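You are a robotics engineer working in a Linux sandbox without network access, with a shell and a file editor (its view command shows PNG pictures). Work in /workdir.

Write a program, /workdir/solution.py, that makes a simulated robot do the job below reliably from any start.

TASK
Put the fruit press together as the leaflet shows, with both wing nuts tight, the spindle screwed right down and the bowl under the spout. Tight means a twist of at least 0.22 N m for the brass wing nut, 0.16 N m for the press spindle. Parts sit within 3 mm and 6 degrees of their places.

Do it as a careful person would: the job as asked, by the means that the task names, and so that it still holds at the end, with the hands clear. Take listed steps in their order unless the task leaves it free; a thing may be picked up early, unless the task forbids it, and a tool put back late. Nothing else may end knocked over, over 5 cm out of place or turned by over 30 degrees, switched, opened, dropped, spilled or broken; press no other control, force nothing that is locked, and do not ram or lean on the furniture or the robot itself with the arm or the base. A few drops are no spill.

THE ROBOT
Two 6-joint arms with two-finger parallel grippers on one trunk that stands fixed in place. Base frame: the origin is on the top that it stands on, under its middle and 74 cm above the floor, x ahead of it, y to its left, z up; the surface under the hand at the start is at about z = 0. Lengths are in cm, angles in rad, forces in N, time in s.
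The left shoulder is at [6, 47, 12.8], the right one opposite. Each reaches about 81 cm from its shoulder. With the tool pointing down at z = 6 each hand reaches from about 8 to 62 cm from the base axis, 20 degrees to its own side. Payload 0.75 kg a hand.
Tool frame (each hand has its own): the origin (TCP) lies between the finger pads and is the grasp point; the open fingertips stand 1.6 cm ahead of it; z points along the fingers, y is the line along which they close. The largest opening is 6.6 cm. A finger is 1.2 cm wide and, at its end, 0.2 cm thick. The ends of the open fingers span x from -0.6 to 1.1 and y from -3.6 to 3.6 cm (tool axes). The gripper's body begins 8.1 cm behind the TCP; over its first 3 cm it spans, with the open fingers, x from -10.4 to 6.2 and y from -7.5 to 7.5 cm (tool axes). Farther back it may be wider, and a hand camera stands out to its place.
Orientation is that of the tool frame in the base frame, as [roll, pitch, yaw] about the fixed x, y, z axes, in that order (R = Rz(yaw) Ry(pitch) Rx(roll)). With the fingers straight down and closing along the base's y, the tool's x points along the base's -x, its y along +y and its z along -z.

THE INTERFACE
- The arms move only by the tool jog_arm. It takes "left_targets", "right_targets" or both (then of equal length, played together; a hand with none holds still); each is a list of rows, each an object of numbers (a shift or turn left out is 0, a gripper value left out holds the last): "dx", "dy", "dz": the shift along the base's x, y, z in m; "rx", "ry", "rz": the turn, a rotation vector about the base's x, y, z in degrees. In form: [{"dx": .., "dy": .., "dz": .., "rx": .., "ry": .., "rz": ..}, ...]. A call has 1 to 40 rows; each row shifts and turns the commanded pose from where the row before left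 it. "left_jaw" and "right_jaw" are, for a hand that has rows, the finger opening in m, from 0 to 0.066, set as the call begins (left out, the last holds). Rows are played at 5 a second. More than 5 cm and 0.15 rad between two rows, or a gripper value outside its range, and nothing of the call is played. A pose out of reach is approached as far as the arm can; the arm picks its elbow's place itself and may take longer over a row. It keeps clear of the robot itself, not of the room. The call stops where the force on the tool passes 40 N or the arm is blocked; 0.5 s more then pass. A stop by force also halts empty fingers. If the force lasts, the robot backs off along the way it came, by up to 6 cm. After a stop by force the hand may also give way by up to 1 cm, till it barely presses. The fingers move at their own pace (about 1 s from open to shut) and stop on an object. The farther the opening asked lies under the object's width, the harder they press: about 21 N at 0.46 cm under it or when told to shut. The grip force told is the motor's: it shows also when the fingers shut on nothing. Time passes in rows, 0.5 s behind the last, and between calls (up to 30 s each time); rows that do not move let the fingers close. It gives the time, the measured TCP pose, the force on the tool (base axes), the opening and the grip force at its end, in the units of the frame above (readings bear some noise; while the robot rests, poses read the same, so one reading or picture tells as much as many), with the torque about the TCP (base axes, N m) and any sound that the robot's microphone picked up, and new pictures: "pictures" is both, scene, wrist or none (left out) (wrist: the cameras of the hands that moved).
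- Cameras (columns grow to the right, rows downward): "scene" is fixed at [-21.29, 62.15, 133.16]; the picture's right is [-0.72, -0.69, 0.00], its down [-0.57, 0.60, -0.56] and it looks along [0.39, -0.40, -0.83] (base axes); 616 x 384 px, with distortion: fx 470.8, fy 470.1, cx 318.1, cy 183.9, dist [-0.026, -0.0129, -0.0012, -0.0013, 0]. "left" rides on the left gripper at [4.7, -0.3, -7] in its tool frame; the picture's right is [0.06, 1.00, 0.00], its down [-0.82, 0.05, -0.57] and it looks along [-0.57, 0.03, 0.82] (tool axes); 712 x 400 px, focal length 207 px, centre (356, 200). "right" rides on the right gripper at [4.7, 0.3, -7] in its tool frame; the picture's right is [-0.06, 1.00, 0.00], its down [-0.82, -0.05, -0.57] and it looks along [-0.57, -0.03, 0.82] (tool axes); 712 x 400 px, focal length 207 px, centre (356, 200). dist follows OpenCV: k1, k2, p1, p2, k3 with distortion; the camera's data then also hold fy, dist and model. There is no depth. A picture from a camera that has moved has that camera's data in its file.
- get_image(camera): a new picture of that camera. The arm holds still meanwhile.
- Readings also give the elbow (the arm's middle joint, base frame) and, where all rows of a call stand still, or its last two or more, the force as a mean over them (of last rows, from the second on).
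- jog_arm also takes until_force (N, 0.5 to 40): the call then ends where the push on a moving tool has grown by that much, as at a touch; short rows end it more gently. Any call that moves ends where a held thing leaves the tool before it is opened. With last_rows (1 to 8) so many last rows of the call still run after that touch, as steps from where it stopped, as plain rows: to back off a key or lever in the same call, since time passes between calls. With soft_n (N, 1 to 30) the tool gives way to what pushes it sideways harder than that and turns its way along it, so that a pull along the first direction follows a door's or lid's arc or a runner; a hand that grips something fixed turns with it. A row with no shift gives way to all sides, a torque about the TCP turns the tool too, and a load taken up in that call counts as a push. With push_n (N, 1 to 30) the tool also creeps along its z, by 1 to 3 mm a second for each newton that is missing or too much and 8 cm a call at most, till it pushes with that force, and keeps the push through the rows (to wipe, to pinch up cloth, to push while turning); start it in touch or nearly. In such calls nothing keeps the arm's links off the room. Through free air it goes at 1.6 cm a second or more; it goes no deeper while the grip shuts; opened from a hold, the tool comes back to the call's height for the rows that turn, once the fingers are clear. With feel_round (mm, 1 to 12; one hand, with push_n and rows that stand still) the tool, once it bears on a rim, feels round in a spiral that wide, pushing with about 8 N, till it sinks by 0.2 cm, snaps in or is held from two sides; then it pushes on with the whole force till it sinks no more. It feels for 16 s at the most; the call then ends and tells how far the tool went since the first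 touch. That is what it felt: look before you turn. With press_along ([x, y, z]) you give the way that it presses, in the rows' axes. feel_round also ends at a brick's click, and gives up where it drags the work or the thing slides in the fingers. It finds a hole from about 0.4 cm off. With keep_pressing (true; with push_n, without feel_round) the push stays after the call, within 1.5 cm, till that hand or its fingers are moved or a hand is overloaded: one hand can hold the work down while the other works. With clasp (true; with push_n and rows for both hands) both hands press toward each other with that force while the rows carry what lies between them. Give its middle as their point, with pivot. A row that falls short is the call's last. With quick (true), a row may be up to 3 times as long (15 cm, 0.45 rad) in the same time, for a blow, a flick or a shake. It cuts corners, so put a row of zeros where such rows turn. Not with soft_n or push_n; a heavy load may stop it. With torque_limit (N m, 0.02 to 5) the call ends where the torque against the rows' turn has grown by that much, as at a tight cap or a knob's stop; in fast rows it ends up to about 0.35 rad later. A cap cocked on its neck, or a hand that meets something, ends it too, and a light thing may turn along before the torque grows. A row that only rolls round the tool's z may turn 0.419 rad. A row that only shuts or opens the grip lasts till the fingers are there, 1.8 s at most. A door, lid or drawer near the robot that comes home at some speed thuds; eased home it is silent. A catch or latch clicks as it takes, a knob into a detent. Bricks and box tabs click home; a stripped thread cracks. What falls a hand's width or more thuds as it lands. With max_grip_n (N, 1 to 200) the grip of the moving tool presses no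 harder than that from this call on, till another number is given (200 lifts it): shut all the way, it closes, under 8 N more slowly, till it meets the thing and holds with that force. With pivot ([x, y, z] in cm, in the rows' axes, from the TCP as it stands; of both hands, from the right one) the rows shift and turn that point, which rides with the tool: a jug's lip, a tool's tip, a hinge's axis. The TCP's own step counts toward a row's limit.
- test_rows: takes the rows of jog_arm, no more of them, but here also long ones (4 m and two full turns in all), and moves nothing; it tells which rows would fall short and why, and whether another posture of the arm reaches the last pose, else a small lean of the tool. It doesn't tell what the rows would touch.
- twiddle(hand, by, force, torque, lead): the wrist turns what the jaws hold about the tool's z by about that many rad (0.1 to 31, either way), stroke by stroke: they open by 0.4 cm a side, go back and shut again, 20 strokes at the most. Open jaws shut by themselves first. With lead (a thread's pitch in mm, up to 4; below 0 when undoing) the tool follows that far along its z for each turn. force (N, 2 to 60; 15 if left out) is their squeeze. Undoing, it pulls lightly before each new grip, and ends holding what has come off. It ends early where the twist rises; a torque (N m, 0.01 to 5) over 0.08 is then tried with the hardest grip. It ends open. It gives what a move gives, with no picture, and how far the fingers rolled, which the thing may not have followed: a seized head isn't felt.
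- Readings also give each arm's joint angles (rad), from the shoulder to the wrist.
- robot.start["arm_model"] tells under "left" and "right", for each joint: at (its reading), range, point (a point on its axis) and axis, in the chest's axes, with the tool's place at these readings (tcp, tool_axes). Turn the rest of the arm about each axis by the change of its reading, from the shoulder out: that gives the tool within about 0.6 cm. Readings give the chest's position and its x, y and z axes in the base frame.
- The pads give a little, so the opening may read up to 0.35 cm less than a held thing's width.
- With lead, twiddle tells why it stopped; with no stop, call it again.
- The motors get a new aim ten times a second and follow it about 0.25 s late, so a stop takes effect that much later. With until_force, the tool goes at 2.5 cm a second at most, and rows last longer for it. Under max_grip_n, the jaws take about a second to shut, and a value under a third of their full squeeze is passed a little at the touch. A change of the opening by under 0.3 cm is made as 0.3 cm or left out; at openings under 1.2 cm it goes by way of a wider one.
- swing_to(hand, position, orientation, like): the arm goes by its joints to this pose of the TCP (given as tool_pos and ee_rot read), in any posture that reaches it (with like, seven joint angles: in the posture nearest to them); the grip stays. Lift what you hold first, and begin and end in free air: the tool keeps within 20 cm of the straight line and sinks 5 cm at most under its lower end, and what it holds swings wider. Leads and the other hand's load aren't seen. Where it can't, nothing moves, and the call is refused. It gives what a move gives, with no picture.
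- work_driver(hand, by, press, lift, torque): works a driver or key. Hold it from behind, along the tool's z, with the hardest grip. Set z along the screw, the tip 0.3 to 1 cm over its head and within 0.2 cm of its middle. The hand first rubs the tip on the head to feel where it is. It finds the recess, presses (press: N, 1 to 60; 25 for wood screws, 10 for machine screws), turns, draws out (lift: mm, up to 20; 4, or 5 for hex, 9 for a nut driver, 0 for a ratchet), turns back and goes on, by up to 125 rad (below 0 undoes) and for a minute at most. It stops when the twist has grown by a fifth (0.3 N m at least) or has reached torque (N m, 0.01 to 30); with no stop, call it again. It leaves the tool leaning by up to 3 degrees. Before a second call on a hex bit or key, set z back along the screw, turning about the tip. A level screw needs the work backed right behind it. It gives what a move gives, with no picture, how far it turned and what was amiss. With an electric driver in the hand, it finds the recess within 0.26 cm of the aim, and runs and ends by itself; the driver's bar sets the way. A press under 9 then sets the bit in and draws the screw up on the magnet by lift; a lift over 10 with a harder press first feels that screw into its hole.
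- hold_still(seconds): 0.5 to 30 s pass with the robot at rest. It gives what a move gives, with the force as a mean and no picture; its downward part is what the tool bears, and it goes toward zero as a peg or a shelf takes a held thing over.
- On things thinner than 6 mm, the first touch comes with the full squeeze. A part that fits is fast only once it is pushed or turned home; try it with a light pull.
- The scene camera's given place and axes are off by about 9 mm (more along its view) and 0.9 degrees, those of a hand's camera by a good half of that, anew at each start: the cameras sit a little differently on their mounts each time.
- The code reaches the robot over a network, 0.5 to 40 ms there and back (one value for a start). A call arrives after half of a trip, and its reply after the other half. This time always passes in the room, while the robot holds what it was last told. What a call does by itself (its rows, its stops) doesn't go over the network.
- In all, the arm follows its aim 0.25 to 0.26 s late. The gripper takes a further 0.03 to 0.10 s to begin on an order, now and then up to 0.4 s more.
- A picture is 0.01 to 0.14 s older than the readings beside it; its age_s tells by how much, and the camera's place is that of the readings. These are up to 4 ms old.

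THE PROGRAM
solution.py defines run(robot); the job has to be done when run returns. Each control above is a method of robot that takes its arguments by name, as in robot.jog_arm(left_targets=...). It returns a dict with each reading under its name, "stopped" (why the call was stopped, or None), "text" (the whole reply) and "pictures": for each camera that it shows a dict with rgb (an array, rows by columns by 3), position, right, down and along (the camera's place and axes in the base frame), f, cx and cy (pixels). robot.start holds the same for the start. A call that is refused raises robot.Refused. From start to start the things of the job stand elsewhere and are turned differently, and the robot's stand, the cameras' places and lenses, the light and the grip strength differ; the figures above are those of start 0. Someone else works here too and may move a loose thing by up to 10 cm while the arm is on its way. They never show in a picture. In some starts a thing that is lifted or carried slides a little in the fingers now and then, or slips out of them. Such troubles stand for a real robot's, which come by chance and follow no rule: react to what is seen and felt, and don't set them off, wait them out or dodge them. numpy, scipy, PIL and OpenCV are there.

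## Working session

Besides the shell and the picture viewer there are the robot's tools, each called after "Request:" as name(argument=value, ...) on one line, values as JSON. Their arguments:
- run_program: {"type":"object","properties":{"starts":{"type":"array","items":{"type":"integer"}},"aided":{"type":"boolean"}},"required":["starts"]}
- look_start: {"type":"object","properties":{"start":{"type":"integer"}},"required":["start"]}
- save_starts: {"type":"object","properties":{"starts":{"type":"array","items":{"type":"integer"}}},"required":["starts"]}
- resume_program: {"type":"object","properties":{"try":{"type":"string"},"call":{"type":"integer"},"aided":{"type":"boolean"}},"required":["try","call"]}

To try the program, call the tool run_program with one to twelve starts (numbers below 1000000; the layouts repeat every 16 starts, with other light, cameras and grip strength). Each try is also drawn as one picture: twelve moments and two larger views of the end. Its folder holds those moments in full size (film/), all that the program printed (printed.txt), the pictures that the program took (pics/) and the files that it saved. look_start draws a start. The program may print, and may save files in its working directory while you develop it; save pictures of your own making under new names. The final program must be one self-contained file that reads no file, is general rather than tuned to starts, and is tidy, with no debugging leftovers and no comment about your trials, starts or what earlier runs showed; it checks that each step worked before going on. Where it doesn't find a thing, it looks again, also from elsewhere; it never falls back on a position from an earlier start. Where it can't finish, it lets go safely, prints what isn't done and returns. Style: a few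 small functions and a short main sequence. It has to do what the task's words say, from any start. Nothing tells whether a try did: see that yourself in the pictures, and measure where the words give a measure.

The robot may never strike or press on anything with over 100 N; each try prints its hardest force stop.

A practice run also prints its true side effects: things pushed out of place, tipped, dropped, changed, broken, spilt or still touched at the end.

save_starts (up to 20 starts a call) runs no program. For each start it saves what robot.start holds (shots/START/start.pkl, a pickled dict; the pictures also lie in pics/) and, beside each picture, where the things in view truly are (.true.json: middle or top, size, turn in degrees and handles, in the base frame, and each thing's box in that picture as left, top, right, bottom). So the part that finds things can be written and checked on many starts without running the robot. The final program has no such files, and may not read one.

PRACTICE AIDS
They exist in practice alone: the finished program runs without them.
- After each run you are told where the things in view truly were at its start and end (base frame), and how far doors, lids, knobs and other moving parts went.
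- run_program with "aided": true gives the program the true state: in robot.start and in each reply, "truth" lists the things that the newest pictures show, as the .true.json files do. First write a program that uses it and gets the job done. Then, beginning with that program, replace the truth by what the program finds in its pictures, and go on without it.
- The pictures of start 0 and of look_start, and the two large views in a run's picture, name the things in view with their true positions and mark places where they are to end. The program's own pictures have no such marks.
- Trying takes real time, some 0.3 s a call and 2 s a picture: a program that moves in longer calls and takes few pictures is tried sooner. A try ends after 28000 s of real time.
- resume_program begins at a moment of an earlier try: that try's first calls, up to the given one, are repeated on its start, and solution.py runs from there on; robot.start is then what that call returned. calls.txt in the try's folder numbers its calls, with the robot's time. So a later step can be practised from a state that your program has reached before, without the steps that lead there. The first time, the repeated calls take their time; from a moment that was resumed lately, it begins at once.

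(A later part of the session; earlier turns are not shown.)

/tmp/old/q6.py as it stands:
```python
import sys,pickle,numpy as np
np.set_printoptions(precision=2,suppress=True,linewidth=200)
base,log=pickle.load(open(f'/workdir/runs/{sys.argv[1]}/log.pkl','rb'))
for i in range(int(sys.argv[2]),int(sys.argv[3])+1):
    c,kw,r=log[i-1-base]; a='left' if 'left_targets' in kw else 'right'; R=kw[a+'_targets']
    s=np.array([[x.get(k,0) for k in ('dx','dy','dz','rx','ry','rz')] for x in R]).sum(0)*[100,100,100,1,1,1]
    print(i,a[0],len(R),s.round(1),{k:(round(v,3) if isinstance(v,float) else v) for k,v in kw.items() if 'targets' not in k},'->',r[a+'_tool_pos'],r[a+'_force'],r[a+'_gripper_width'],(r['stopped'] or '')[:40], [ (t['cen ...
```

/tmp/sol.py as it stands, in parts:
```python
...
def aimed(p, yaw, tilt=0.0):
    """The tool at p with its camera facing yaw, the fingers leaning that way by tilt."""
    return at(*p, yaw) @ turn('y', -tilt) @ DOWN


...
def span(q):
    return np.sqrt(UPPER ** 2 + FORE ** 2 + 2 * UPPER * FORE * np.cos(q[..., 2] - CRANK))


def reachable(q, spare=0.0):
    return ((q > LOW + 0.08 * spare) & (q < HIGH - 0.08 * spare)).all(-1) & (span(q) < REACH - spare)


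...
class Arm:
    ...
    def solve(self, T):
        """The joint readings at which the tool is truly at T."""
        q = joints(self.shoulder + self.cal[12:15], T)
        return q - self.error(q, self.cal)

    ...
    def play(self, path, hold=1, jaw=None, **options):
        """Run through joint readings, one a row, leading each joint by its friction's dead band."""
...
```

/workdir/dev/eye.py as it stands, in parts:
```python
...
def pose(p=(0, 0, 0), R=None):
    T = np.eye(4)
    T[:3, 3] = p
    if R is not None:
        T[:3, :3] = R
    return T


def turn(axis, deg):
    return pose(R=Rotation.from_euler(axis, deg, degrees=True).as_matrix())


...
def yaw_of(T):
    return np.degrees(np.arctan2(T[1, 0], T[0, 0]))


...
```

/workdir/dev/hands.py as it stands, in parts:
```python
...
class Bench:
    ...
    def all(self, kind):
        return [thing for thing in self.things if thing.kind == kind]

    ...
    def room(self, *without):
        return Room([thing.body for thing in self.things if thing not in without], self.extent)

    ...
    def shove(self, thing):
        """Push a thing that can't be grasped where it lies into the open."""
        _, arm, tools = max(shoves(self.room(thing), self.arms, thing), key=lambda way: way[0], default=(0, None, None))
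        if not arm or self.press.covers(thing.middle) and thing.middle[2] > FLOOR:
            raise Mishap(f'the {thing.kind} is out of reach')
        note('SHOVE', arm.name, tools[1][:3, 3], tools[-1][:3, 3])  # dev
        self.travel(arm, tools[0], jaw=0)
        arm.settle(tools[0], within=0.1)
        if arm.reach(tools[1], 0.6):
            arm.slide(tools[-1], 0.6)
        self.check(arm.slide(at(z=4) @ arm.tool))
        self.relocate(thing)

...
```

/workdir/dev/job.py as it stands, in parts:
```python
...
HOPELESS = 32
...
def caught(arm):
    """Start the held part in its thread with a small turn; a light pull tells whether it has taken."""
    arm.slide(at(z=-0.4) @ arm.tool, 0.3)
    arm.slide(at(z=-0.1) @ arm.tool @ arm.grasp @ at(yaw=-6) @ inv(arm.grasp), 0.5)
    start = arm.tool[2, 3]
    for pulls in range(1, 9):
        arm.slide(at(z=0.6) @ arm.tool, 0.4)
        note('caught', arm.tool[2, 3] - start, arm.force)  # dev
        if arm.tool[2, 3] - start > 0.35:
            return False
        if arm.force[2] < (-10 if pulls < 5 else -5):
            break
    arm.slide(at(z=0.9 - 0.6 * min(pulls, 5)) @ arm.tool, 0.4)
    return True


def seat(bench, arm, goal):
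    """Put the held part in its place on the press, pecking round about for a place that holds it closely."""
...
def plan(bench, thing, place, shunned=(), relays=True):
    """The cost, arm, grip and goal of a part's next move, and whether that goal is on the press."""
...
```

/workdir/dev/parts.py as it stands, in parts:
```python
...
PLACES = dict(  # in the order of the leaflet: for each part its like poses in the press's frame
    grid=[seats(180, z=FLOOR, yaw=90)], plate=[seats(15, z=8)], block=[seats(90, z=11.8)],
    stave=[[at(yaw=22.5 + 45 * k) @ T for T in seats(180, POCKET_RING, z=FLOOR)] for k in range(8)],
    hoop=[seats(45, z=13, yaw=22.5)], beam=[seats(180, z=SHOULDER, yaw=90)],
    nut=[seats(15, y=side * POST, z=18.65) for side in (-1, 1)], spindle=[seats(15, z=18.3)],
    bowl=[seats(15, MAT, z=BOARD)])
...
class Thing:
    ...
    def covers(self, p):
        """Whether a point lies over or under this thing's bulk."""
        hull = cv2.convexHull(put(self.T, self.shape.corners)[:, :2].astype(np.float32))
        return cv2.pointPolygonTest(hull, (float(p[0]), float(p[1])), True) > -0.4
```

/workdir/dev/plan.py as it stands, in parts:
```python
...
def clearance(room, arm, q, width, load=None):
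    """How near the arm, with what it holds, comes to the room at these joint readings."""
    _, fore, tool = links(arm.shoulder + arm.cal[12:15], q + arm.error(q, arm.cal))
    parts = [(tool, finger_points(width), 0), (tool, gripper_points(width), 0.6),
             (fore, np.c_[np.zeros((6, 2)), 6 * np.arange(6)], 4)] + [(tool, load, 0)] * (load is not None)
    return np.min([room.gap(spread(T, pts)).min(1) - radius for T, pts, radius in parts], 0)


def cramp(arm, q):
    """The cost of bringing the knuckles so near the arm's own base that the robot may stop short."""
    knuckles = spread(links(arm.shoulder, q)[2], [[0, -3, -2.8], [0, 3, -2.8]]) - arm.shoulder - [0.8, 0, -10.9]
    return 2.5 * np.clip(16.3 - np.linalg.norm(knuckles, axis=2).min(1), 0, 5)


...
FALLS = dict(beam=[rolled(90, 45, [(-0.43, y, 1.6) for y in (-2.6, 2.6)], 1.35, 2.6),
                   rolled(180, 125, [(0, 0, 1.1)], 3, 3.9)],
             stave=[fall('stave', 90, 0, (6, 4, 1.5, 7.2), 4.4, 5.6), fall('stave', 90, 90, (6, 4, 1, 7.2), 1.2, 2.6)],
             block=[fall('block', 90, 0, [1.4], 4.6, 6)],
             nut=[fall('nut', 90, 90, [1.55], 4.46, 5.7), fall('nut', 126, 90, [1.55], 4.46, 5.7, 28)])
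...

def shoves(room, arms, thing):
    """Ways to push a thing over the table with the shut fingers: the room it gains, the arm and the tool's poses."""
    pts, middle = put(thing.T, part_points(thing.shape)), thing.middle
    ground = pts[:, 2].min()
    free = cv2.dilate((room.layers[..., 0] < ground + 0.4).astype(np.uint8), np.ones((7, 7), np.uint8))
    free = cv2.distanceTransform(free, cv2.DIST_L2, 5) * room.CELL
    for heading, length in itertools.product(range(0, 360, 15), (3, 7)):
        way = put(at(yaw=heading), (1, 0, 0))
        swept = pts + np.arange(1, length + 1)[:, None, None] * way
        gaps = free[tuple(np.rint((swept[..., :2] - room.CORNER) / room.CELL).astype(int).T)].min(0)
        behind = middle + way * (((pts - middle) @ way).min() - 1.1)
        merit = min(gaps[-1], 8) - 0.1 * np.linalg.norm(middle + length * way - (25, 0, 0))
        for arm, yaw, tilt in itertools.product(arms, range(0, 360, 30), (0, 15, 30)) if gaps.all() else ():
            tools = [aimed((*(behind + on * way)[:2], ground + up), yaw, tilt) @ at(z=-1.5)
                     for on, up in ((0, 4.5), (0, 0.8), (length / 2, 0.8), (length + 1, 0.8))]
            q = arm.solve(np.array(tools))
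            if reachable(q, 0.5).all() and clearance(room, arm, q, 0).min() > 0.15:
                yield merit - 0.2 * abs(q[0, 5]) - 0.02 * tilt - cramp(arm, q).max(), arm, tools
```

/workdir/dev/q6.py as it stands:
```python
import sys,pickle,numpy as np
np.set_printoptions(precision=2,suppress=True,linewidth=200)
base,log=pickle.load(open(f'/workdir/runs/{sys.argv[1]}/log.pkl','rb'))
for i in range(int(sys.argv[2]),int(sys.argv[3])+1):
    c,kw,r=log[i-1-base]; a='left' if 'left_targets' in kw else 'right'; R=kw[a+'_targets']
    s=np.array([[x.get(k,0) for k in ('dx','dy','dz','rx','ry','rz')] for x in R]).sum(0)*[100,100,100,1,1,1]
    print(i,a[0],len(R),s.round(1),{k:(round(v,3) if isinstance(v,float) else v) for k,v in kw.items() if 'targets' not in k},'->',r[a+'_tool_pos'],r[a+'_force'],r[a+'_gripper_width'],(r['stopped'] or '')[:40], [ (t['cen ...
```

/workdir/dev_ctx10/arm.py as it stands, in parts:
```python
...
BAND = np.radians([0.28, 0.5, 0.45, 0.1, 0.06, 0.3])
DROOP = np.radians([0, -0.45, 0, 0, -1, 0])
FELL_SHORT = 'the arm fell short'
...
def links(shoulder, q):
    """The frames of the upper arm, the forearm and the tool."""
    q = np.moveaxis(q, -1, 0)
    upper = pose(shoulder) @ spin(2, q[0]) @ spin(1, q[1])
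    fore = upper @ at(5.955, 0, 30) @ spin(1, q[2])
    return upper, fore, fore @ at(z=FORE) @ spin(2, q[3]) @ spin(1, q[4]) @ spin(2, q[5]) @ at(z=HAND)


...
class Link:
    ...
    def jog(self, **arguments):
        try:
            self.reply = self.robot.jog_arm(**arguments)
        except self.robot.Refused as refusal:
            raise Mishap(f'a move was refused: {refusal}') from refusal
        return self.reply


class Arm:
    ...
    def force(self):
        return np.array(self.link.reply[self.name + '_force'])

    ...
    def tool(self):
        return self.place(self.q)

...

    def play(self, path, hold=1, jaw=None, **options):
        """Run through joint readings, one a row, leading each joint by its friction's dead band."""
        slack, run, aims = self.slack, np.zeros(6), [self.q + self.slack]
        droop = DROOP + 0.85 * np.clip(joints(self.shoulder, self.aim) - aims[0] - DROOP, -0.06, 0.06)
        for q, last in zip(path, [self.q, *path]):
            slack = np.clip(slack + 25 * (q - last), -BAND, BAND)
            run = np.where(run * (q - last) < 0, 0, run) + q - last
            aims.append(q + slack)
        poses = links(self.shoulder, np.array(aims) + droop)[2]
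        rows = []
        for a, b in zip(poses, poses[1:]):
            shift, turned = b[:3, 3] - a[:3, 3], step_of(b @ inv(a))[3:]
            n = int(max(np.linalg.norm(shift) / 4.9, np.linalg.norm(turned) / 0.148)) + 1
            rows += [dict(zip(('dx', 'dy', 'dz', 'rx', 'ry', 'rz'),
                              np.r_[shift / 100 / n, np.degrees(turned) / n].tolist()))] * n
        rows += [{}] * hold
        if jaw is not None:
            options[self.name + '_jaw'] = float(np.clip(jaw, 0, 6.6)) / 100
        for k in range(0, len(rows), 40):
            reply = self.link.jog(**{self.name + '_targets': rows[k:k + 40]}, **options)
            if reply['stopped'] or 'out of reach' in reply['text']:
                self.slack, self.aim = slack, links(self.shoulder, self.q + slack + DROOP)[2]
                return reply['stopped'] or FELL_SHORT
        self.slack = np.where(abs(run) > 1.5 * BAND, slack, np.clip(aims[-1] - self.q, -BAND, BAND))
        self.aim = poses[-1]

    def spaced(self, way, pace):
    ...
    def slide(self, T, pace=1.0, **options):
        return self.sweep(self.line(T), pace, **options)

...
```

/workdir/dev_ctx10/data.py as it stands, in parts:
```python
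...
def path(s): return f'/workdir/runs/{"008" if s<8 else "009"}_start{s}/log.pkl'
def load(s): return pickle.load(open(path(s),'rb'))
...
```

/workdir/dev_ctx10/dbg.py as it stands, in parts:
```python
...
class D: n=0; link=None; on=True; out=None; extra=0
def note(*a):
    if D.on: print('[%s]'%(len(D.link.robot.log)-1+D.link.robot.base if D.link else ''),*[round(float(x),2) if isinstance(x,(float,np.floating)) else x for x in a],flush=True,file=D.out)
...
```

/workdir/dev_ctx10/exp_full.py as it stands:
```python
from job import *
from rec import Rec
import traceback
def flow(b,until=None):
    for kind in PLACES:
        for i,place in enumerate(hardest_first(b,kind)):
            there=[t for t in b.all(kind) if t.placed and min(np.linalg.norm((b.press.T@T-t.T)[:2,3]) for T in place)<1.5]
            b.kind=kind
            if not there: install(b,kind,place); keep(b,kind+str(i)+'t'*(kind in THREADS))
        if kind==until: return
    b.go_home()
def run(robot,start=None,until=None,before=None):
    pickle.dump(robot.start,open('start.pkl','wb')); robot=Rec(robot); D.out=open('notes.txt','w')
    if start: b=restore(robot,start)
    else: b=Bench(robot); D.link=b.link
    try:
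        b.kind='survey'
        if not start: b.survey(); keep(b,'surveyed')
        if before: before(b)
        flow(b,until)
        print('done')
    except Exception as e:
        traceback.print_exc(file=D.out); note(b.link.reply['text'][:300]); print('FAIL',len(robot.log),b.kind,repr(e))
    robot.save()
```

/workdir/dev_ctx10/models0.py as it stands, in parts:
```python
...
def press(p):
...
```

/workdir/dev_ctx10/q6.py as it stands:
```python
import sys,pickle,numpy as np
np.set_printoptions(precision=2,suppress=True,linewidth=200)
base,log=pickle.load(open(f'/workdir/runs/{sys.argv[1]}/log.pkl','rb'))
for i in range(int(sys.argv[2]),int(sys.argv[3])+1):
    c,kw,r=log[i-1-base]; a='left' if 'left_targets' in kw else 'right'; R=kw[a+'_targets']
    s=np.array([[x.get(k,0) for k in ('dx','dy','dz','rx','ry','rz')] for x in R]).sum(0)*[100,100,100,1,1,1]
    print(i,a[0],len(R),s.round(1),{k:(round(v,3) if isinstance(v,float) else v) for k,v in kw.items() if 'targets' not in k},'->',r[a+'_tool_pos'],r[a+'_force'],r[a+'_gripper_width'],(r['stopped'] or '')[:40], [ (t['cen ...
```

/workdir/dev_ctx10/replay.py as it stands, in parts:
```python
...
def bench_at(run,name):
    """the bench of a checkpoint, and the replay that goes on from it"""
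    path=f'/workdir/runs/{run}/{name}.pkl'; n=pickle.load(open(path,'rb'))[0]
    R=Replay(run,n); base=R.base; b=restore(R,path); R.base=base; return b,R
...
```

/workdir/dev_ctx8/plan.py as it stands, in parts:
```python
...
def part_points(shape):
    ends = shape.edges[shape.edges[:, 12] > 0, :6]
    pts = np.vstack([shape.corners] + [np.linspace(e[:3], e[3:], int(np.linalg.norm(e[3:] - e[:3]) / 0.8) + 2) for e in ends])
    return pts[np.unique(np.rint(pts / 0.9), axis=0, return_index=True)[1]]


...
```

```bash
cd /workdir/dev; python - <<'E'
import pickle,numpy as np
from job import *
base,log=pickle.load(open('/workdir/runs/044_start66/log.pkl','rb'))
for i in (455,456,467,470,473,478,481,489,492,494,496,499):
    r=log[i-1-base][2]; q=np.array(r['right_joint angles'])[[0,1,3,4,5,6]]
    print(i,np.degrees(q).round(1),round(float(span(q)),2),r['right_ee_rot'])
print(np.degrees(CRANK),UPPER+FORE)
E
grep -n "PLAN nut" /workdir/runs/044_start66/notes.txt | head -1
python - <<'E'
# 'caught' statistics over recent runs: pulls, final rise, final force, outcome
import glob,re,collections
C=collections.Counter()
for d in sorted(glob.glob('/workdir/runs/04[124]_*')):
    seq=[];kind=''
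    for l in open(d+'/notes.txt'):
        w=l.replace('[',' ').replace(']',' ').split()
        if len(w)<2: continue
        if w[1]=='PLAN': kind=w[2]
        if w[1]=='caught': seq.append((float(w[2]),float(w[5])))
        elif seq and w[1]!='!!':
            ok=seq[-1][0]<=0.35
            if ok and (len(seq)>3 or seq[-1][1]>-10) : print(d[-11:],w[0],kind,seq,w[1])
            C[(kind,ok,len(seq))]+=1; seq=[]
print(sorted(C.items()))
E
```

```text
455 [55.3 25.2 56.4 -3.5 90.6 41.5] 55.94 [3.098, 0.143, -2.909]
456 [55.2 24.9 58.1 -3.6 88.7 41.9] 55.59 [3.093, 0.15, -2.917]
467 [55.2 25.  58.  -3.9 89.  42.1] 55.61 [3.096, 0.15, -2.922]
470 [55.5 25.8 56.7 -4.7 90.1 48.2] 55.87 [3.1, 0.148, -3.025]
473 [55.5 27.7 52.9 -4.6 93.6 47.6] 56.63 [3.119, 0.127, -3.015]
478 [55.3 24.7 59.2 -3.8 88.5 42.1] 55.36 [3.101, 0.143, -2.918]
481 [55.7 24.3 57.9 -4.7 89.5 48.4] 55.62 [3.088, 0.157, -3.025]
489 [55.1 25.1 57.9 -3.7 88.9 42.6] 55.62 [3.093, 0.15, -2.93]
492 [55.4 25.2 57.7 -4.5 89.2 48.5] 55.67 [3.089, 0.152, -3.032]
494 [55.4 26.9 54.6 -4.2 92.2 48.3] 56.3 [3.107, 0.129, -3.028]
496 [55.4 29.1 51.1 -4.2 95.  47.9] 56.95 [3.129, 0.11, -3.023]
499 [55.4 32.  46.3 -4.2 98.7 47.5] 57.77 [-3.133, 0.091, -3.018]
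11.227270543039657 60.58532368636958
293:[432] PLAN nut 4.07 right 1.84 tilt 8 [  0.   -11.81  18.65] up1.0 True
041_start16 621 nut [(0.0, -3.4), (0.01, -7.3), (0.01, -6.0), (0.01, -6.8), (0.05, -10.6)] press
041_start17 669 nut [(0.0, -0.6), (0.01, -2.8), (0.01, -3.7), (0.02, -5.1), (0.03, -2.5)] press
041_start22 549 nut [(0.01, -7.6), (0.01, -5.9), (0.01, -7.6), (0.01, -6.0), (0.03, -9.5)] press
041_start23 573 nut [(0.01, -7.1), (0.02, -8.8), (0.02, -7.7), (0.03, -10.2)] press
041_start23 979 spindle [(0.0, -2.1), (0.01, -4.5), (0.01, -5.8), (0.03, -6.6), (0.04, -9.6)] press
041_start24 1080 spindle [(0.03, -0.4), (0.03, -2.9), (0.04, -6.3), (0.04, -10.5)] press
041_start42 739 nut [(0.0, -5.7), (0.01, -5.5), (0.01, -8.6), (0.02, -10.9)] press
041_start43 920 spindle [(0.02, -3.5), (0.04, -6.4), (0.06, -9.7), (0.08, -10.7)] press
041_start47 565 nut [(0.01, -4.7), (0.01, -6.8), (0.02, -9.6), (0.04, -9.5), (0.04, -9.4)] press
041_start47 820 nut [(0.0, 6.7), (0.01, 2.0), (0.02, -0.8), (0.04, -2.7), (0.04, -0.6)] press
042_start48 671 nut [(0.0, -3.7), (0.01, -7.9), (0.01, -6.6), (0.02, -8.3), (0.02, -8.7)] press
042_start49 668 nut [(-0.0, -1.8), (0.01, -4.1), (0.01, -2.1), (-0.02, -3.2), (-0.01, -3.6), (-0.01, -2.6), (-0.0, -5.3)] press
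042_start50 498 nut [(0.01, -6.9), (0.03, -9.4), (0.04, -7.7), (0.04, -10.3)] press
042_start50 917 spindle [(0.03, 1.5), (0.04, -1.1), (0.06, -4.5), (0.35, -3.2)] SLID
042_start50 935 spindle [(0.03, -3.6), (0.05, -5.4), (0.06, -8.7), (0.07, -9.6), (0.07, -12.0)] press
042_start51 611 nut [(0.01, -7.4), (0.02, -9.5), (0.02, -9.0), (0.03, -9.9), (0.03, -8.2)] press
042_start53 640 nut [(0.15, -1.9), (0.35, -2.9)] SLID
042_start53 1075 spindle [(0.03, -1.9), (0.03, -4.8), (0.04, -7.2), (0.05, -12.0)] press
042_start55 512 nut [(0.01, -6.0), (0.01, -7.9), (0.06, -8.2), (0.06, -9.5), (0.07, -7.2)] press
042_start56 1155 spindle [(0.02, 0.0), (0.03, -2.5), (0.04, -5.7), (0.03, -9.9), (0.05, -15.2)] press
042_start60 672 nut [(0.01, -3.9), (0.02, -6.2), (0.02, -7.5), (0.03, -7.6), (0.04, -8.9)] press
042_start60 896 nut [(-0.01, -3.1), (0.0, -8.5), (0.0, -8.4), (0.0, -10.3)] press
042_start62 489 nut [(0.0, -7.7), (0.02, -6.2), (0.01, -6.0), (0.01, -8.2), (0.02, -11.5)] press
042_start62 940 spindle [(-0.01, 1.4), (0.0, -4.1), (0.02, -5.8), (0.02, -8.5), (0.03, -8.0)] press
044_start64 638 nut [(0.0, -3.6), (0.01, -8.5), (0.01, -4.9), (0.01, -3.7), (0.01, -0.8), (0.02, -2.2), (0.03, -4.2), (0.02, -2.9)] press
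044_start64 1111 spindle [(0.01, -1.6), (0.03, -4.8), (0.05, -7.8), (0.05, -7.8), (0.06, -9.1)] press
044_start65 714 nut [(0.01, -2.2), (0.0, 1.0), (0.01, -0.4), (0.03, -4.1), (0.03, -3.5), (0.03, -4.6), (0.02, -2.5), (0.03, -1.3)] press
044_start65 947 spindle [(0.01, -4.9), (0.02, -7.0), (0.02, -6.1), (0.05, -7.8), (0.04, -6.1)] press
044_start66 503 nut [(-0.0, 0.7), (0.04, -1.9), (0.16, -3.7), (0.06, -3.1), (0.01, -2.9), (-0.04, -2.3), (-0.04, -1.0), (-0.05, -0.7)] press
044_start67 554 nut [(0.01, -4.2), (0.01, -5.1), (0.03, -8.3), (0.03, -5.8), (0.03, -4.0), (0.05, -7.5)] press
044_start67 1016 spindle [(0.02, -7.2), (0.04, -8.9), (0.06, -8.2), (0.07, -6.1), (0.09, -7.5)] press
044_start68 625 nut [(0.01, -5.7), (0.01, -6.8), (0.02, -9.0), (0.02, -10.8)] press
044_start69 619 nut [(0.01, -3.9), (0.01, -4.3), (0.01, -4.8), (0.01, -3.3), (0.02, -5.9)] press
044_start69 841 nut [(0.0, -7.1), (0.01, -8.6), (0.04, -9.2), (0.03, -12.0)] press
044_start69 1050 spindle [(0.02, -0.9), (0.03, -4.1), (0.04, -7.0), (0.05, -9.1), (0.07, -13.5)] press
044_start70 478 nut [(0.01, -5.6), (0.0, -6.6), (0.01, -6.3), (0.01, -8.8), (0.04, -7.4)] press
044_start70 940 spindle [(0.01, -4.1), (0.01, -6.5), (0.02, -8.8), (0.02, -6.0), (0.04, -6.7)] press
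044_start72 1160 spindle [(0.02, 0.0), (0.05, -6.1), (0.05, -9.9), (0.07, -12.9)] press
044_start74 1045 spindle [(-0.01, -5.0), (-0.01, -7.5), (-0.01, -7.7), (-0.01, -9.8), (-0.02, -11.5)] press
044_start75 577 nut [(0.01, -6.7), (0.01, -7.6), (0.01, -5.2), (0.01, -5.8), (0.01, -11.0)] press
[(('nut', False, 1), 9), (('nut', False, 2), 3), (('nut', False, 3), 1), (('nut', False, 4), 3), (('nut', True, 1), 11), (('nut', True, 2), 20), (('nut', True, 3), 8), (('nut', True, 4), 6), (('nut', True, 5), 13), (('nut', True, 6), 1), (('nut', True, 7), 1), (('nut', True, 8), 3), (('spindle', False, 1), 1), (('spindle', False, 2), 3), (('spindle', False, 3), 2), (('spindle', True, 1), 1), (('spindle', True, 2), 4), (('spindle', True, 3), 9), (('spindle', True, 4), 5), (('spindle', True, 5), 10)]
```

```bash
cd /workdir/dev; ls /workdir/runs/044_start66/*.pkl | xargs -n1 basename | tr '\n' ' '; cat > u7.py <<'E'
"""replays a stretch of a run and records the small moves: slack before, wished step, actual step"""
import sys,pickle
from replay import *
import exp_full,arm as A
run=sys.argv[1]; b,R=bench_at(run,sys.argv[2]); D.on=False; os.chdir('/tmp')
exp_full.keep=lambda *a:None
import job; job.keep=lambda *a:None
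rec=[]; play=A.Arm.play
def spy(self,path,hold=1,jaw=None,**o):
    q0,s0=self.q,self.slack.copy(); r=play(self,path,hold,jaw,**o)
    if len(path): rec.append((len(R.log)-1+R.base,self.name,len(path),s0,np.array(path[-1])-q0,self.q-q0,self.slack.copy(),np.linalg.norm(self.force),sys._getframe(1).f_code.co_name))
    return r
A.Arm.play=spy
try: exp_full.flow(b,sys.argv[3])
except Exception as e: print(repr(e)[:200])
pickle.dump(rec,open(f'/tmp/slack_{run}.pkl','wb')); print(len(rec))
E
(timeout 550 python u7.py 044_start73 surveyed beam &  timeout 550 python u7.py 044_start75 surveyed beam; wait)
```

```text
beam0.pkl block0.pkl grid0.pkl hoop0.pkl log.pkl plate0.pkl start.pkl stave0.pkl stave1.pkl stave2.pkl stave3.pkl stave4.pkl stave5.pkl stave6.pkl stave7.pkl surveyed.pkl 302
348
```

```bash
cd /workdir/dev; cat > u8.py <<'E'
import pickle,glob,numpy as np
from arm import BAND
np.set_printoptions(precision=2,suppress=True,linewidth=200)
R=[]
for f in glob.glob('/tmp/slack_*.pkl'): R+=pickle.load(open(f,'rb'))
for j in (0,1,2,5):
    rows=[]
    for a,b in zip(R,R[1:]):
        if a[1]!=b[1] or b[8]!='settle' or a[7]>7 or b[7]>7: continue
        wa,ma,wb,mb=a[4][j],a[5][j],b[4][j],b[5][j]
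        if wa*wb<=0 or abs(wa)>1.5*BAND[j] or abs(wb)<1e-4: continue
        s=np.sign(wb)
        rows.append((ma*s/BAND[j],(ma-wa)*s/BAND[j],b[3][j]*s/BAND[j],(mb-wb)*s/BAND[j]))
    rows=np.array(rows).reshape(-1,4); m=rows[rows[:,0]>0.1]
    print('joint',j,len(rows),len(m))
    print('  added lead',(1-m[:,2]).round(1)); print('  overshoot ',m[:,3].round(1))
    # all settle steps: overshoot against the lead added
    X=np.array([((1-r[3][j]*np.sign(r[4][j])/BAND[j]),(r[5][j]-r[4][j])*np.sign(r[4][j])/BAND[j]) for r in R if r[8]=='settle' and abs(r[4][j])>1e-4 and r[7]<7])
    for lo,hi in ((-1,0.05),(0.05,0.6),(0.6,1.4),(1.4,1.95),(1.95,3)):
        k=(X[:,0]>lo)&(X[:,0]<=hi)
        if k.any(): print('   lead',lo,hi,'n',k.sum(),'overshoot mean %.2f sd %.2f'%(X[k,1].mean(),X[k,1].std()))
E
python u8.py
```

```text
joint 0 35 21
  added lead [0.  0.1 0.  0.  0.  0.  0.  0.  0.  0.  0.  0.  0.  0.  0.  0.  0.  0.  0.  0.  0. ]
  overshoot  [-0.1  0.4  0.1  0.1  0.  -0.   0.   0.3  0.2  0.4 -0.1  0.5 -0.  -0.1  0.1 -0.4  0.4  0.1  0.1  0.2  0.3]
   lead -1 0.05 n 74 overshoot mean 0.08 sd 0.33
   lead 0.05 0.6 n 7 overshoot mean 0.00 sd 0.25
   lead 0.6 1.4 n 2 overshoot mean -0.20 sd 0.38
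   lead 1.4 1.95 n 4 overshoot mean 0.09 sd 0.20
   lead 1.95 3 n 2 overshoot mean 0.45 sd 0.15
joint 1 56 27
  added lead [0.  0.  0.  0.  0.  0.1 0.  0.  0.  0.  0.1 0.  0.  0.  0.1 0.  0.  0.  0.2 0.  0.1 0.  0.  0.  0.  0.  0. ]
  overshoot  [-1.1  0.2 -0.1 -0.1 -0.1  0.3 -0.6 -0.4  0.  -0.2  0.2 -0.2 -0.4 -0.2  0.2  0.1  0.8 -0.4 -0.  -0.2 -0.1  0.4 -0.4  0.1 -0.   0.2 -0.3]
   lead -1 0.05 n 116 overshoot mean -0.04 sd 0.35
   lead 0.05 0.6 n 11 overshoot mean 0.08 sd 0.21
   lead 0.6 1.4 n 8 overshoot mean -0.37 sd 0.35
   lead 1.4 1.95 n 2 overshoot mean -0.20 sd 0.15
   lead 1.95 3 n 2 overshoot mean -0.01 sd 0.10
joint 2 33 16
  added lead [0.  0.  0.  0.4 0.1 0.8 0.  0.  0.  0.  0.  0.1 0.1 0.  0.  0. ]
  overshoot  [-0.   0.4  0.4  0.1  0.3  0.8 -0.1  2.  -0.4  1.1 -0.2 -0.4 -0.4  0.6  0.6 -0.8]
   lead -1 0.05 n 70 overshoot mean 0.22 sd 0.59
   lead 0.05 0.6 n 18 overshoot mean -0.14 sd 0.45
   lead 0.6 1.4 n 18 overshoot mean 0.01 sd 0.55
   lead 1.4 1.95 n 12 overshoot mean 0.22 sd 0.44
   lead 1.95 3 n 11 overshoot mean 0.75 sd 0.87
joint 5 32 19
  added lead [1.8 0.4 0.  0.  0.  0.  0.7 0.  0.  0.3 0.  0.  0.  0.  0.  0.  0.  0.  0.1]
  overshoot  [ 0.   1.2  1.9 -0.1 -0.4  1.1 -0.4 -0.5 -0.2  1.1  0.6  0.3 -0.6  0.1  0.1 -0.2  0.2  0.8 -0.6]
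   lead -1 0.05 n 66 overshoot mean 0.33 sd 0.93
   lead 0.05 0.6 n 13 overshoot mean -0.36 sd 0.92
   lead 0.6 1.4 n 25 overshoot mean -0.36 sd 0.71
   lead 1.4 1.95 n 6 overshoot mean -0.04 sd 0.81
   lead 1.95 3 n 21 overshoot mean 0.75 sd 0.92
```

```bash
cd /workdir/dev; cat > ed.py <<'E'
def sub(f,*pairs):
    s=open('/workdir/dev/'+f).read()
    for a,b in pairs:
        assert s.count(a)==1,(f,a,s.count(a)); s=s.replace(a,b)
    open('/workdir/dev/'+f,'w').write(s)
E
python - <<'E'
from ed import sub
sub('arm.py',('''    def play(self, path, hold=1, jaw=None, **options):
        """Run through joint readings, one a row, leading each joint by its friction's dead band."""
        slack, run, aims = self.slack, np.zeros(6), [self.q + self.slack]
''','''    def send(self, rows, **options):
        """Play rows; returns why they were cut short, or None."""
        for k in range(0, len(rows), 40):
            reply = self.link.jog(**{self.name + '_targets': rows[k:k + 40]}, **options)
            if reply['stopped'] or 'out of reach' in reply['text']:
                return reply['stopped'] or FELL_SHORT
        return None

    def tug(self, up):
        """Shift the commanded pose straight up, whether or not the tool can follow."""
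        self.aim = at(z=up) @ self.aim
        return self.send([{'dz': up / 300}] * 3 + [{}])

    def play(self, path, hold=1, jaw=None, **options):
        """Run through joint readings, one a row, leading each joint by its friction's dead band."""
        start, slack, run, aims = self.q, self.slack, np.zeros(6), [self.q + self.slack]
'''),('''zip(path, [self.q, *path])''','''zip(path, [start, *path])'''),
('''        rows += [{}] * hold
''',''),
('''        for k in range(0, len(rows), 40):
            reply = self.link.jog(**{self.name + '_targets': rows[k:k + 40]}, **options)
            if reply['stopped'] or 'out of reach' in reply['text']:
                self.slack, self.aim = slack, links(self.shoulder, self.q + slack + DROOP)[2]
                return reply['stopped'] or FELL_SHORT
        self.slack = np.where(abs(run) > 1.5 * BAND, slack, np.clip(aims[-1] - self.q, -BAND, BAND))
        self.aim = poses[-1]
''','''        stopped = self.send(rows + [{}] * hold, **options)
        if stopped:
            self.slack, self.aim = slack, links(self.shoulder, self.q + slack + DROOP)[2]
        else:
            taken_up = np.maximum(abs(run), (self.q - start) * np.sign(run)) > 1.5 * BAND
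            self.slack, self.aim = np.where(taken_up, slack, np.clip(aims[-1] - self.q, -BAND, BAND)), poses[-1]
        return stopped
'''))
sub('job.py',('''    for pulls in range(1, 9):
        arm.slide(at(z=0.6) @ arm.tool, 0.4)
        note('caught', arm.tool[2, 3] - start, arm.force)  # dev
        if arm.tool[2, 3] - start > 0.35:
            return False
        if arm.force[2] < (-10 if pulls < 5 else -5):
            break
    arm.slide(at(z=0.9 - 0.6 * min(pulls, 5)) @ arm.tool, 0.4)
    return True
''','''    for pulls in range(1, 9):
        stopped = arm.tug(0.6)
        note('caught', arm.tool[2, 3] - start, arm.force)  # dev
        if arm.tool[2, 3] - start > 0.35:
            return False
        if stopped or arm.force[2] < -10:
            break
    if not stopped:
        arm.tug(0.6 - 0.6 * pulls)
    note('eased', arm.tool[2, 3] - start, arm.force)  # dev
    return True
'''))
E
cat > u9.py <<'E'
from replay import *
import time
b,R=bench_at('044_start66','beam0'); D.on=False
th=b.all('nut')[0]
for t in b.things: 
    if t.kind in('leaflet','press'): print(t.kind,t.T[:3,3],yaw_of(t.T))
print(b.extent)
f=FALLS['nut'][0]
for yaw in range(0,180,30):
    th.T=at(49.9,-0.16,0,yaw)@f.rest
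    t=time.time(); c=plan(b,th,PLACES['nut'][0])[0]; S=list(shoves(b.room(th),b.arms,th))
    print(yaw,c,len(S),round(time.time()-t,1))
E
python u9.py
```

```text
press [35.36  5.13  0.  ] 0.07768520461641297
leaflet [ 50.4  -29.96   0.  ] -0.18759951834512706
[[-11.8  71.6]
 [-61.4  70.6]]
0 inf 0 1.6
30 inf 0 1.6
60 inf 0 1.6
90 inf 0 1.6
120 inf 0 1.5
150 inf 0 1.6
```

```bash
cd /workdir/dev; python - <<'E'
from ed import sub
s=open('plan.py').read()
s=s[:s.index('def shoves(')]+'''PROD_TURNS = np.array([aimed((0, 0, 0), yaw, tilt) @ turn('z', roll) @ at(z=-1.5) for yaw in range(0, 360, 20)
                       for tilt in (0, 15, 30, 45) for roll in (0, 90, 180, 270)[:4 if tilt else 1]])


def prod(rooms, arm, tips):
    """The cost and the tool poses of the easiest way to lead the shut fingertips through points, each in its room."""
    tools = np.array([pose(tip) for tip in tips]) @ PROD_TURNS[:, None]
    tools = tools[reachable(arm.solve(tools), 0.5).all(1)]
    for k, room in enumerate(rooms):
        tools = tools[clearance(room, arm, arm.solve(tools[:, k]), 0) > 0.15]
    q = arm.solve(tools[:, 1])
    cost = 0.2 * abs(q[:, 5]) + 4 * (1 + tools[:, 1, 2, 2]) + cramp(arm, q)
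    return (cost.min(), tools[cost.argmin()]) if len(tools) else (np.inf, None)


def shoves(crowded, room, arms, thing):
    """Ways to push a thing toward an open spot that an arm reaches well: the cost, the arm and the tool's poses.

    The crowded room has the thing in it."""
    pts, middle = put(thing.T, part_points(thing.shape)), thing.middle
    ground = pts[:, 2].min()
    free = cv2.dilate((room.layers[..., 0] < ground + 0.4).astype(np.uint8), np.ones((7, 7), np.uint8))
    free = cv2.distanceTransform(free, cv2.DIST_L2, 5) * room.CELL
    for heading, length in itertools.product(range(0, 360, 15), (3, 7)):
        way = put(at(yaw=heading), (1, 0, 0))
        swept = pts + np.arange(1, length + 1)[:, None, None] * way
        gaps = free[tuple(np.rint((swept[..., :2] - room.CORNER) / room.CELL).astype(int).T)].min(0)
        behind, end = middle + way * (((pts - middle) @ way).min() - 1.1), middle + length * way
        far = min(np.linalg.norm((end - arm.shoulder)[:2]) for arm in arms)
        worth = min(gaps[-1], 8) - 1.5 * max(far - 54, 0) - 0.1 * np.linalg.norm(end - (25, 0, 0))
        tips = [(*(behind + on * way)[:2], ground + up)
                for on, up in ((0, 4.5), (0, 0.8), (length / 2, 0.8), (length + 1, 0.8))]
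        for arm in arms if gaps.all() else ():
            cost, tools = prod((crowded, crowded, room, room), arm, tips)
            yield cost - worth, arm, tools
'''
open('plan.py','w').write(s)
sub('hands.py',('''        _, arm, tools = max(shoves(self.room(thing), self.arms, thing), key=lambda way: way[0], default=(0, None, None))
        if not arm or self.press.covers''','''        ways = shoves(self.room(), self.room(thing), self.arms, thing)
        _, arm, tools = min(ways, key=lambda way: way[0], default=(0, None, None))
        if tools is None or self.press.covers'''))
E
cat > u9.py <<'E'
from replay import *
import time,sys
D.on=False
b,R=bench_at(sys.argv[1],'beam0'); D.on=False
th=b.all('nut')[0]; rng=np.random.default_rng(1); p=b.press.T[:3,3]
cases=[(14.5,-5.3,0,20)]
while len(cases)<int(sys.argv[2]):
    x,y=rng.uniform(-22,19),rng.uniform(-20,20); on=-14.4<x<8 and abs(y)<12
    if np.hypot(x,y)<11.5 or np.hypot(x,abs(y)-11.8)<3.8 or (not on and -18.6<x<12 and abs(y)<16): continue
    if any(t.covers(p+[x,y,0]) for t in b.things if t.kind not in ('press',) and t is not th): continue
    cases.append((x,y,BOARD*on,rng.uniform(0,360)))
for x,y,z,yaw in cases:
    th.T=at(p[0]+x,p[1]+y,z,yaw)@FALLS['nut'][0].rest; out=[]; t=time.time()
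    for k in range(5):
        c=plan(b,th,PLACES['nut'][0])[0]
        if c<HOPELESS: out.append('OK %.0f'%c); break
        _,arm,tools=min(shoves(b.room(),b.room(th),b.arms,th),key=lambda w:w[0],default=(0,None,None))
        if tools is None: out.append('STUCK'); break
        d=(tools[-1]-tools[1])[:3,3]; d=d*(1-1/np.linalg.norm(d)); th.T=pose(d)@th.T
        if not b.press.covers(th.middle): th.T[2,3]=FALLS['nut'][0].rest[2,3]
        out.append('%s%d(%.0f,%.0f)'%(arm.name[0],np.degrees(np.arccos(-tools[1][2,2])),*d[:2]))
    print('%5.1f %5.1f %.1f'%(x,y,z),*out,'%.0fs'%(time.time()-t),flush=True)
E
(timeout 550 python u9.py 044_start66 22 > /tmp/a.txt & timeout 550 python u9.py 044_start73 22 > /tmp/b.txt; wait); paste /tmp/a.txt /tmp/b.txt | column -t -s$'\t'
```

```text
bash: column: command not found
```

```bash
paste -d'|' /tmp/a.txt /tmp/b.txt
```

```text
 14.5  -5.3 0.0 STUCK 1s| 14.5  -5.3 0.0 STUCK 1s
 -1.0  18.0 0.0 STUCK 1s|-16.1  17.9 0.0 OK 9 1s
 16.9  -7.5 0.0 STUCK 1s|-20.9  10.1 0.0 OK 9 1s
  0.5 -18.9 0.0 r30(5,-5) OK 5 3s| -8.5  11.5 1.3 OK 6 1s
 -5.5 -11.9 1.3 r45(-6,-4) r29(7,-2) OK 12 4s| -5.5 -11.9 1.3 r29(-6,4) OK 10 2s
 17.4   9.0 0.0 OK 10 1s| 17.4   9.0 0.0 l29(-4,6) OK 10 2s
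 17.8   0.6 0.0 l29(-2,7) OK 10 2s| 17.8   0.6 0.0 l45(-1,-3) STUCK 2s
  3.1  16.7 0.0 STUCK 1s|-20.4   1.1 0.0 OK 9 1s
-19.4   5.7 0.0 l0(-5,-5) OK 5 3s|-19.4   5.7 0.0 l0(-5,-5) OK 6 3s
 12.4   0.4 0.0 l45(-2,-3) STUCK 2s| 12.4   0.4 0.0 STUCK 1s
-18.7  14.2 0.0 OK 10 1s|-18.7  14.2 0.0 OK 9 1s
 13.9  -1.1 0.0 STUCK 1s| 13.9  -1.1 0.0 STUCK 1s
-21.7   5.8 0.0 OK 9 1s|-21.7   5.8 0.0 OK 9 1s
 12.3  -8.7 0.0 STUCK 1s| 12.3  -8.7 0.0 STUCK 1s
-21.0   6.9 0.0 OK 9 1s|-21.0   6.9 0.0 OK 9 1s
 12.1 -17.5 0.0 r29(-5,-5) OK 9 2s| 12.1 -17.5 0.0 r15(-5,-5) OK 9 2s
 -9.0   7.7 1.3 l30(0,7) STUCK 3s| -9.0   7.7 1.3 l45(-7,-2) OK 6 2s
 -5.8 -19.8 0.0 OK 9 1s| -5.8 -19.8 0.0 OK 9 1s
-14.0  19.8 0.0 OK 10 1s|-14.0  19.8 0.0 OK 6 1s
-11.5 -17.1 0.0 OK 9 1s|-11.5 -17.1 0.0 OK 9 1s
 12.4   9.1 0.0 l29(4,6) OK 5 2s| 12.4   9.1 0.0 l15(1,-3) l29(-1,-3) STUCK 3s
-10.4  -7.4 1.3 r30(-2,-7) OK 9 3s|-10.4  -7.4 1.3 r30(-7,0) STUCK 3s
```

```bash
cd /workdir/dev; awk -F'[][]' '$2>=640 && $2<=775' /workdir/runs/044_start64/notes.txt | grep -v " press " | cut -c1-150 | head -60; python q6.py 044_start64 758 768 | cut -c1-170
```

```text
[641] measure nut 0.6 [ 0.08 11.93 18.6 ] -126.09 0.66 T [ 0.  11.8 19.7] y-126 t0 f18.6
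[648] fork 14 [ 0.2  1.8  1.4 -0.1 -0.1  0.2] -110.44 0.1
[649] turned 179.54 [ 0.4  3.  -3.3] [-1.4  1.2 -0.5] [-0.01, 0.1, 0.05] 2.38
[656] measure nut 0.59 [ 0.04 11.93 18.6 ] 55.62 0.15 T [ 0.  11.8 19.6] y56 t0 f18.6
[662] fork 14 [-1.   0.4  1.8 -0.   0.1 -0. ] -112.07 0.0
[663] turned 179.51 [-11.2  -1.2   9.7] [-6.3  6.4  0.4] [0.03, 0.05, 0.18] 2.27
[666] MISHAP fork stuck [-11.8   0.   10.  -19.1  26.3 148.2] [ -8.8  11.3 -14.7]
[672] measure nut 0.54 [ 0.13 11.99 18.45] -54.22 0.46 T [ 0.  11.8 19.6] y-54 t0 f18.5
[678] fork 14 [-2.6 -0.2 -3.7  0.5  0.3 -0.1] -2.4 0.47
[679] turned 120.4 [-2.5  0.5 -8.6] [ 0.2 -1.1 -0.2] [-0.05, -0.04, 0.08] 2.35
[684] measure nut 0.61 [-0.   11.84 18.38] 177.37 0.09 T [ 0.  11.8 19.6] y177 t0 f18.5
[690] fork 14 [-1.4  1.  -2.1  0.4  0.4 -0.2] -53.65 0.0
[691] turned 171.28 [2.6 2.2 2.1] [ 0.   1.4 -0.7] [-0.09, 0.06, 0.07] 2.4
[698] measure nut 0.61 [ 0.03 11.86 18.4 ] -173.96 0.51 T [ 0.  11.8 19.5] y7 t0 f18.4
[704] fork 14 [-0.8  0.2 -1.2  0.3  0.2  0.1] -62.66 0.03
[705] turned 179.16 [-0.2  3.7  6.6] [-3.9  4.1 -2. ] [-0.05, -0.01, 0.05] 2.4
[712] measure nut 0.61 [-0.01 11.84 18.33] 10.9 0.45 T [ 0.  11.8 19.4] y-169 t0 f18.4
[720] fork 14 [ 0.2  0.2 -1.7 -0.2  0.2  0.2] -67.44 0.31
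[721] turned 179.41 [ 4.3  1.7 -3.4] [ 1.4 -3.7 -1.8] [-0.02, 0.07, 0.13] 2.38
[726] measure nut 0.58 [-0.   11.87 18.18] 9.15 0.53 T [ 0.  11.8 19.4] y10 t0 f18.3
[732] fork 14 [-0.8  0.9 -0.9 -0.2 -0.1 -0.1] -65.47 0.06
[733] turned 179.08 [1.8 3.8 5.5] [ 5.  -3.6  8.9] [-0.11, 0.43, 0.1] 2.46
[739] measure nut 0.57 [ 0.03 11.86 18.16] -163.13 0.09 T [ 0.  11.8 19.3] y-163 t0 f18.3
[745] fork 14 [-0.1  1.2  0.9  0.1  0.5  0. ] -73.21 0.27
[746] turned 179.56 [ 4.3  1.3 -5. ] [ 0.5 -0.1  2.2] [-0.05, 0.07, 0.11] 2.38
[753] measure nut 0.57 [-0.02 11.86 18.04] 14.27 0.32 T [ 0.  11.8 19.2] y14 t0 f18.2
[760] fork 12 [-1.8  1.8  2.1  0.2  0.2 -0.1] -70.68 0.0
[761] !! '' stopped in row 32 (left hand): the force on the tool passed its limit at 40 N (the readings are from after the stop); the commanded pose i
[761] turned 162.8 [-8.8  3.6 13.7] [ 1.  -1.5 -2.5] [0.11, -0.02, -0.01] 2.4
[764] MISHAP fork stuck [-10.2   5.9  13.6 -18.   24.4 167. ] [ -4.8   5.4 -14.1]
[769] measure nut 0.54 [ 0.03 11.8  17.91] -84.68 0.06 T [ 0.  11.8 19.2] y-85 t0 f18.2
758 l 2 [-0.1 -0.3 -0.3 -0.8 -0.   0. ] {} -> [40.3, 1.28, 20.89] [5.1, -6.7, 2.4] 3.38  []
759 l 3 [ 0.1  0.  -0.2  0.2 -0.1  0.1] {} -> [40.26, 1.3, 20.74] [4.2, -4.9, 1.1] 3.38  []
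760 l 2 [0 0 0 0 0 0] {'left_jaw': 0.023} -> [40.13, 1.46, 20.85] [-2.4, 3.2, -3.3] 2.38  []
761 l 34 [  -0.     0.     0.    27.4  -61.3 -215.3] {'torque_limit': 0.34} -> [39.4, 1.65, 21.98] [1.0, -1.5, -2.5] 2.4 stopped in row 32 (left hand): the force []
762 l 6 [ 0.   0.   0.  -1.8  4.4 17.1] {'left_jaw': 0.033} -> [39.33, 1.84, 21.88] [-5.6, 7.7, -5.7] 3.38  []
763 l 2 [-0.   0.  -0.   0.3  0.2 -0.1] {} -> [39.34, 1.82, 21.89] [-0.6, 0.3, -1.3] 3.38  []
764 l 3 [-0.2  0.2  1.3  0.  -0.1 -0.2] {} -> [39.26, 1.88, 21.94] [-4.8, 5.4, -14.1] 3.43  []
765 l 10 [ 0.   0.   0.  -4.5 11.  44.4] {'left_jaw': 0.043} -> [39.2, 1.77, 22.77] [0.7, -2.1, 0.6] 4.32  []
766 l 2 [ 0.1 -0.1  0.1 -0.1 -0.1 -0.1] {} -> [39.15, 1.85, 23.66] [-4.8, 6.1, -3.0] 4.32  []
767 l 2 [-0.1  0.   0.3  0.  -0.1 -0.2] {} -> [39.18, 1.84, 24.01] [-4.9, 6.6, -2.6] 4.32  []
768 l 25 [  0.9   0.3  -0.8 -18.5  39.5 156.7] {} -> [40.07, 1.87, 22.09] [5.2, -6.1, 2.5] 4.32  []
```

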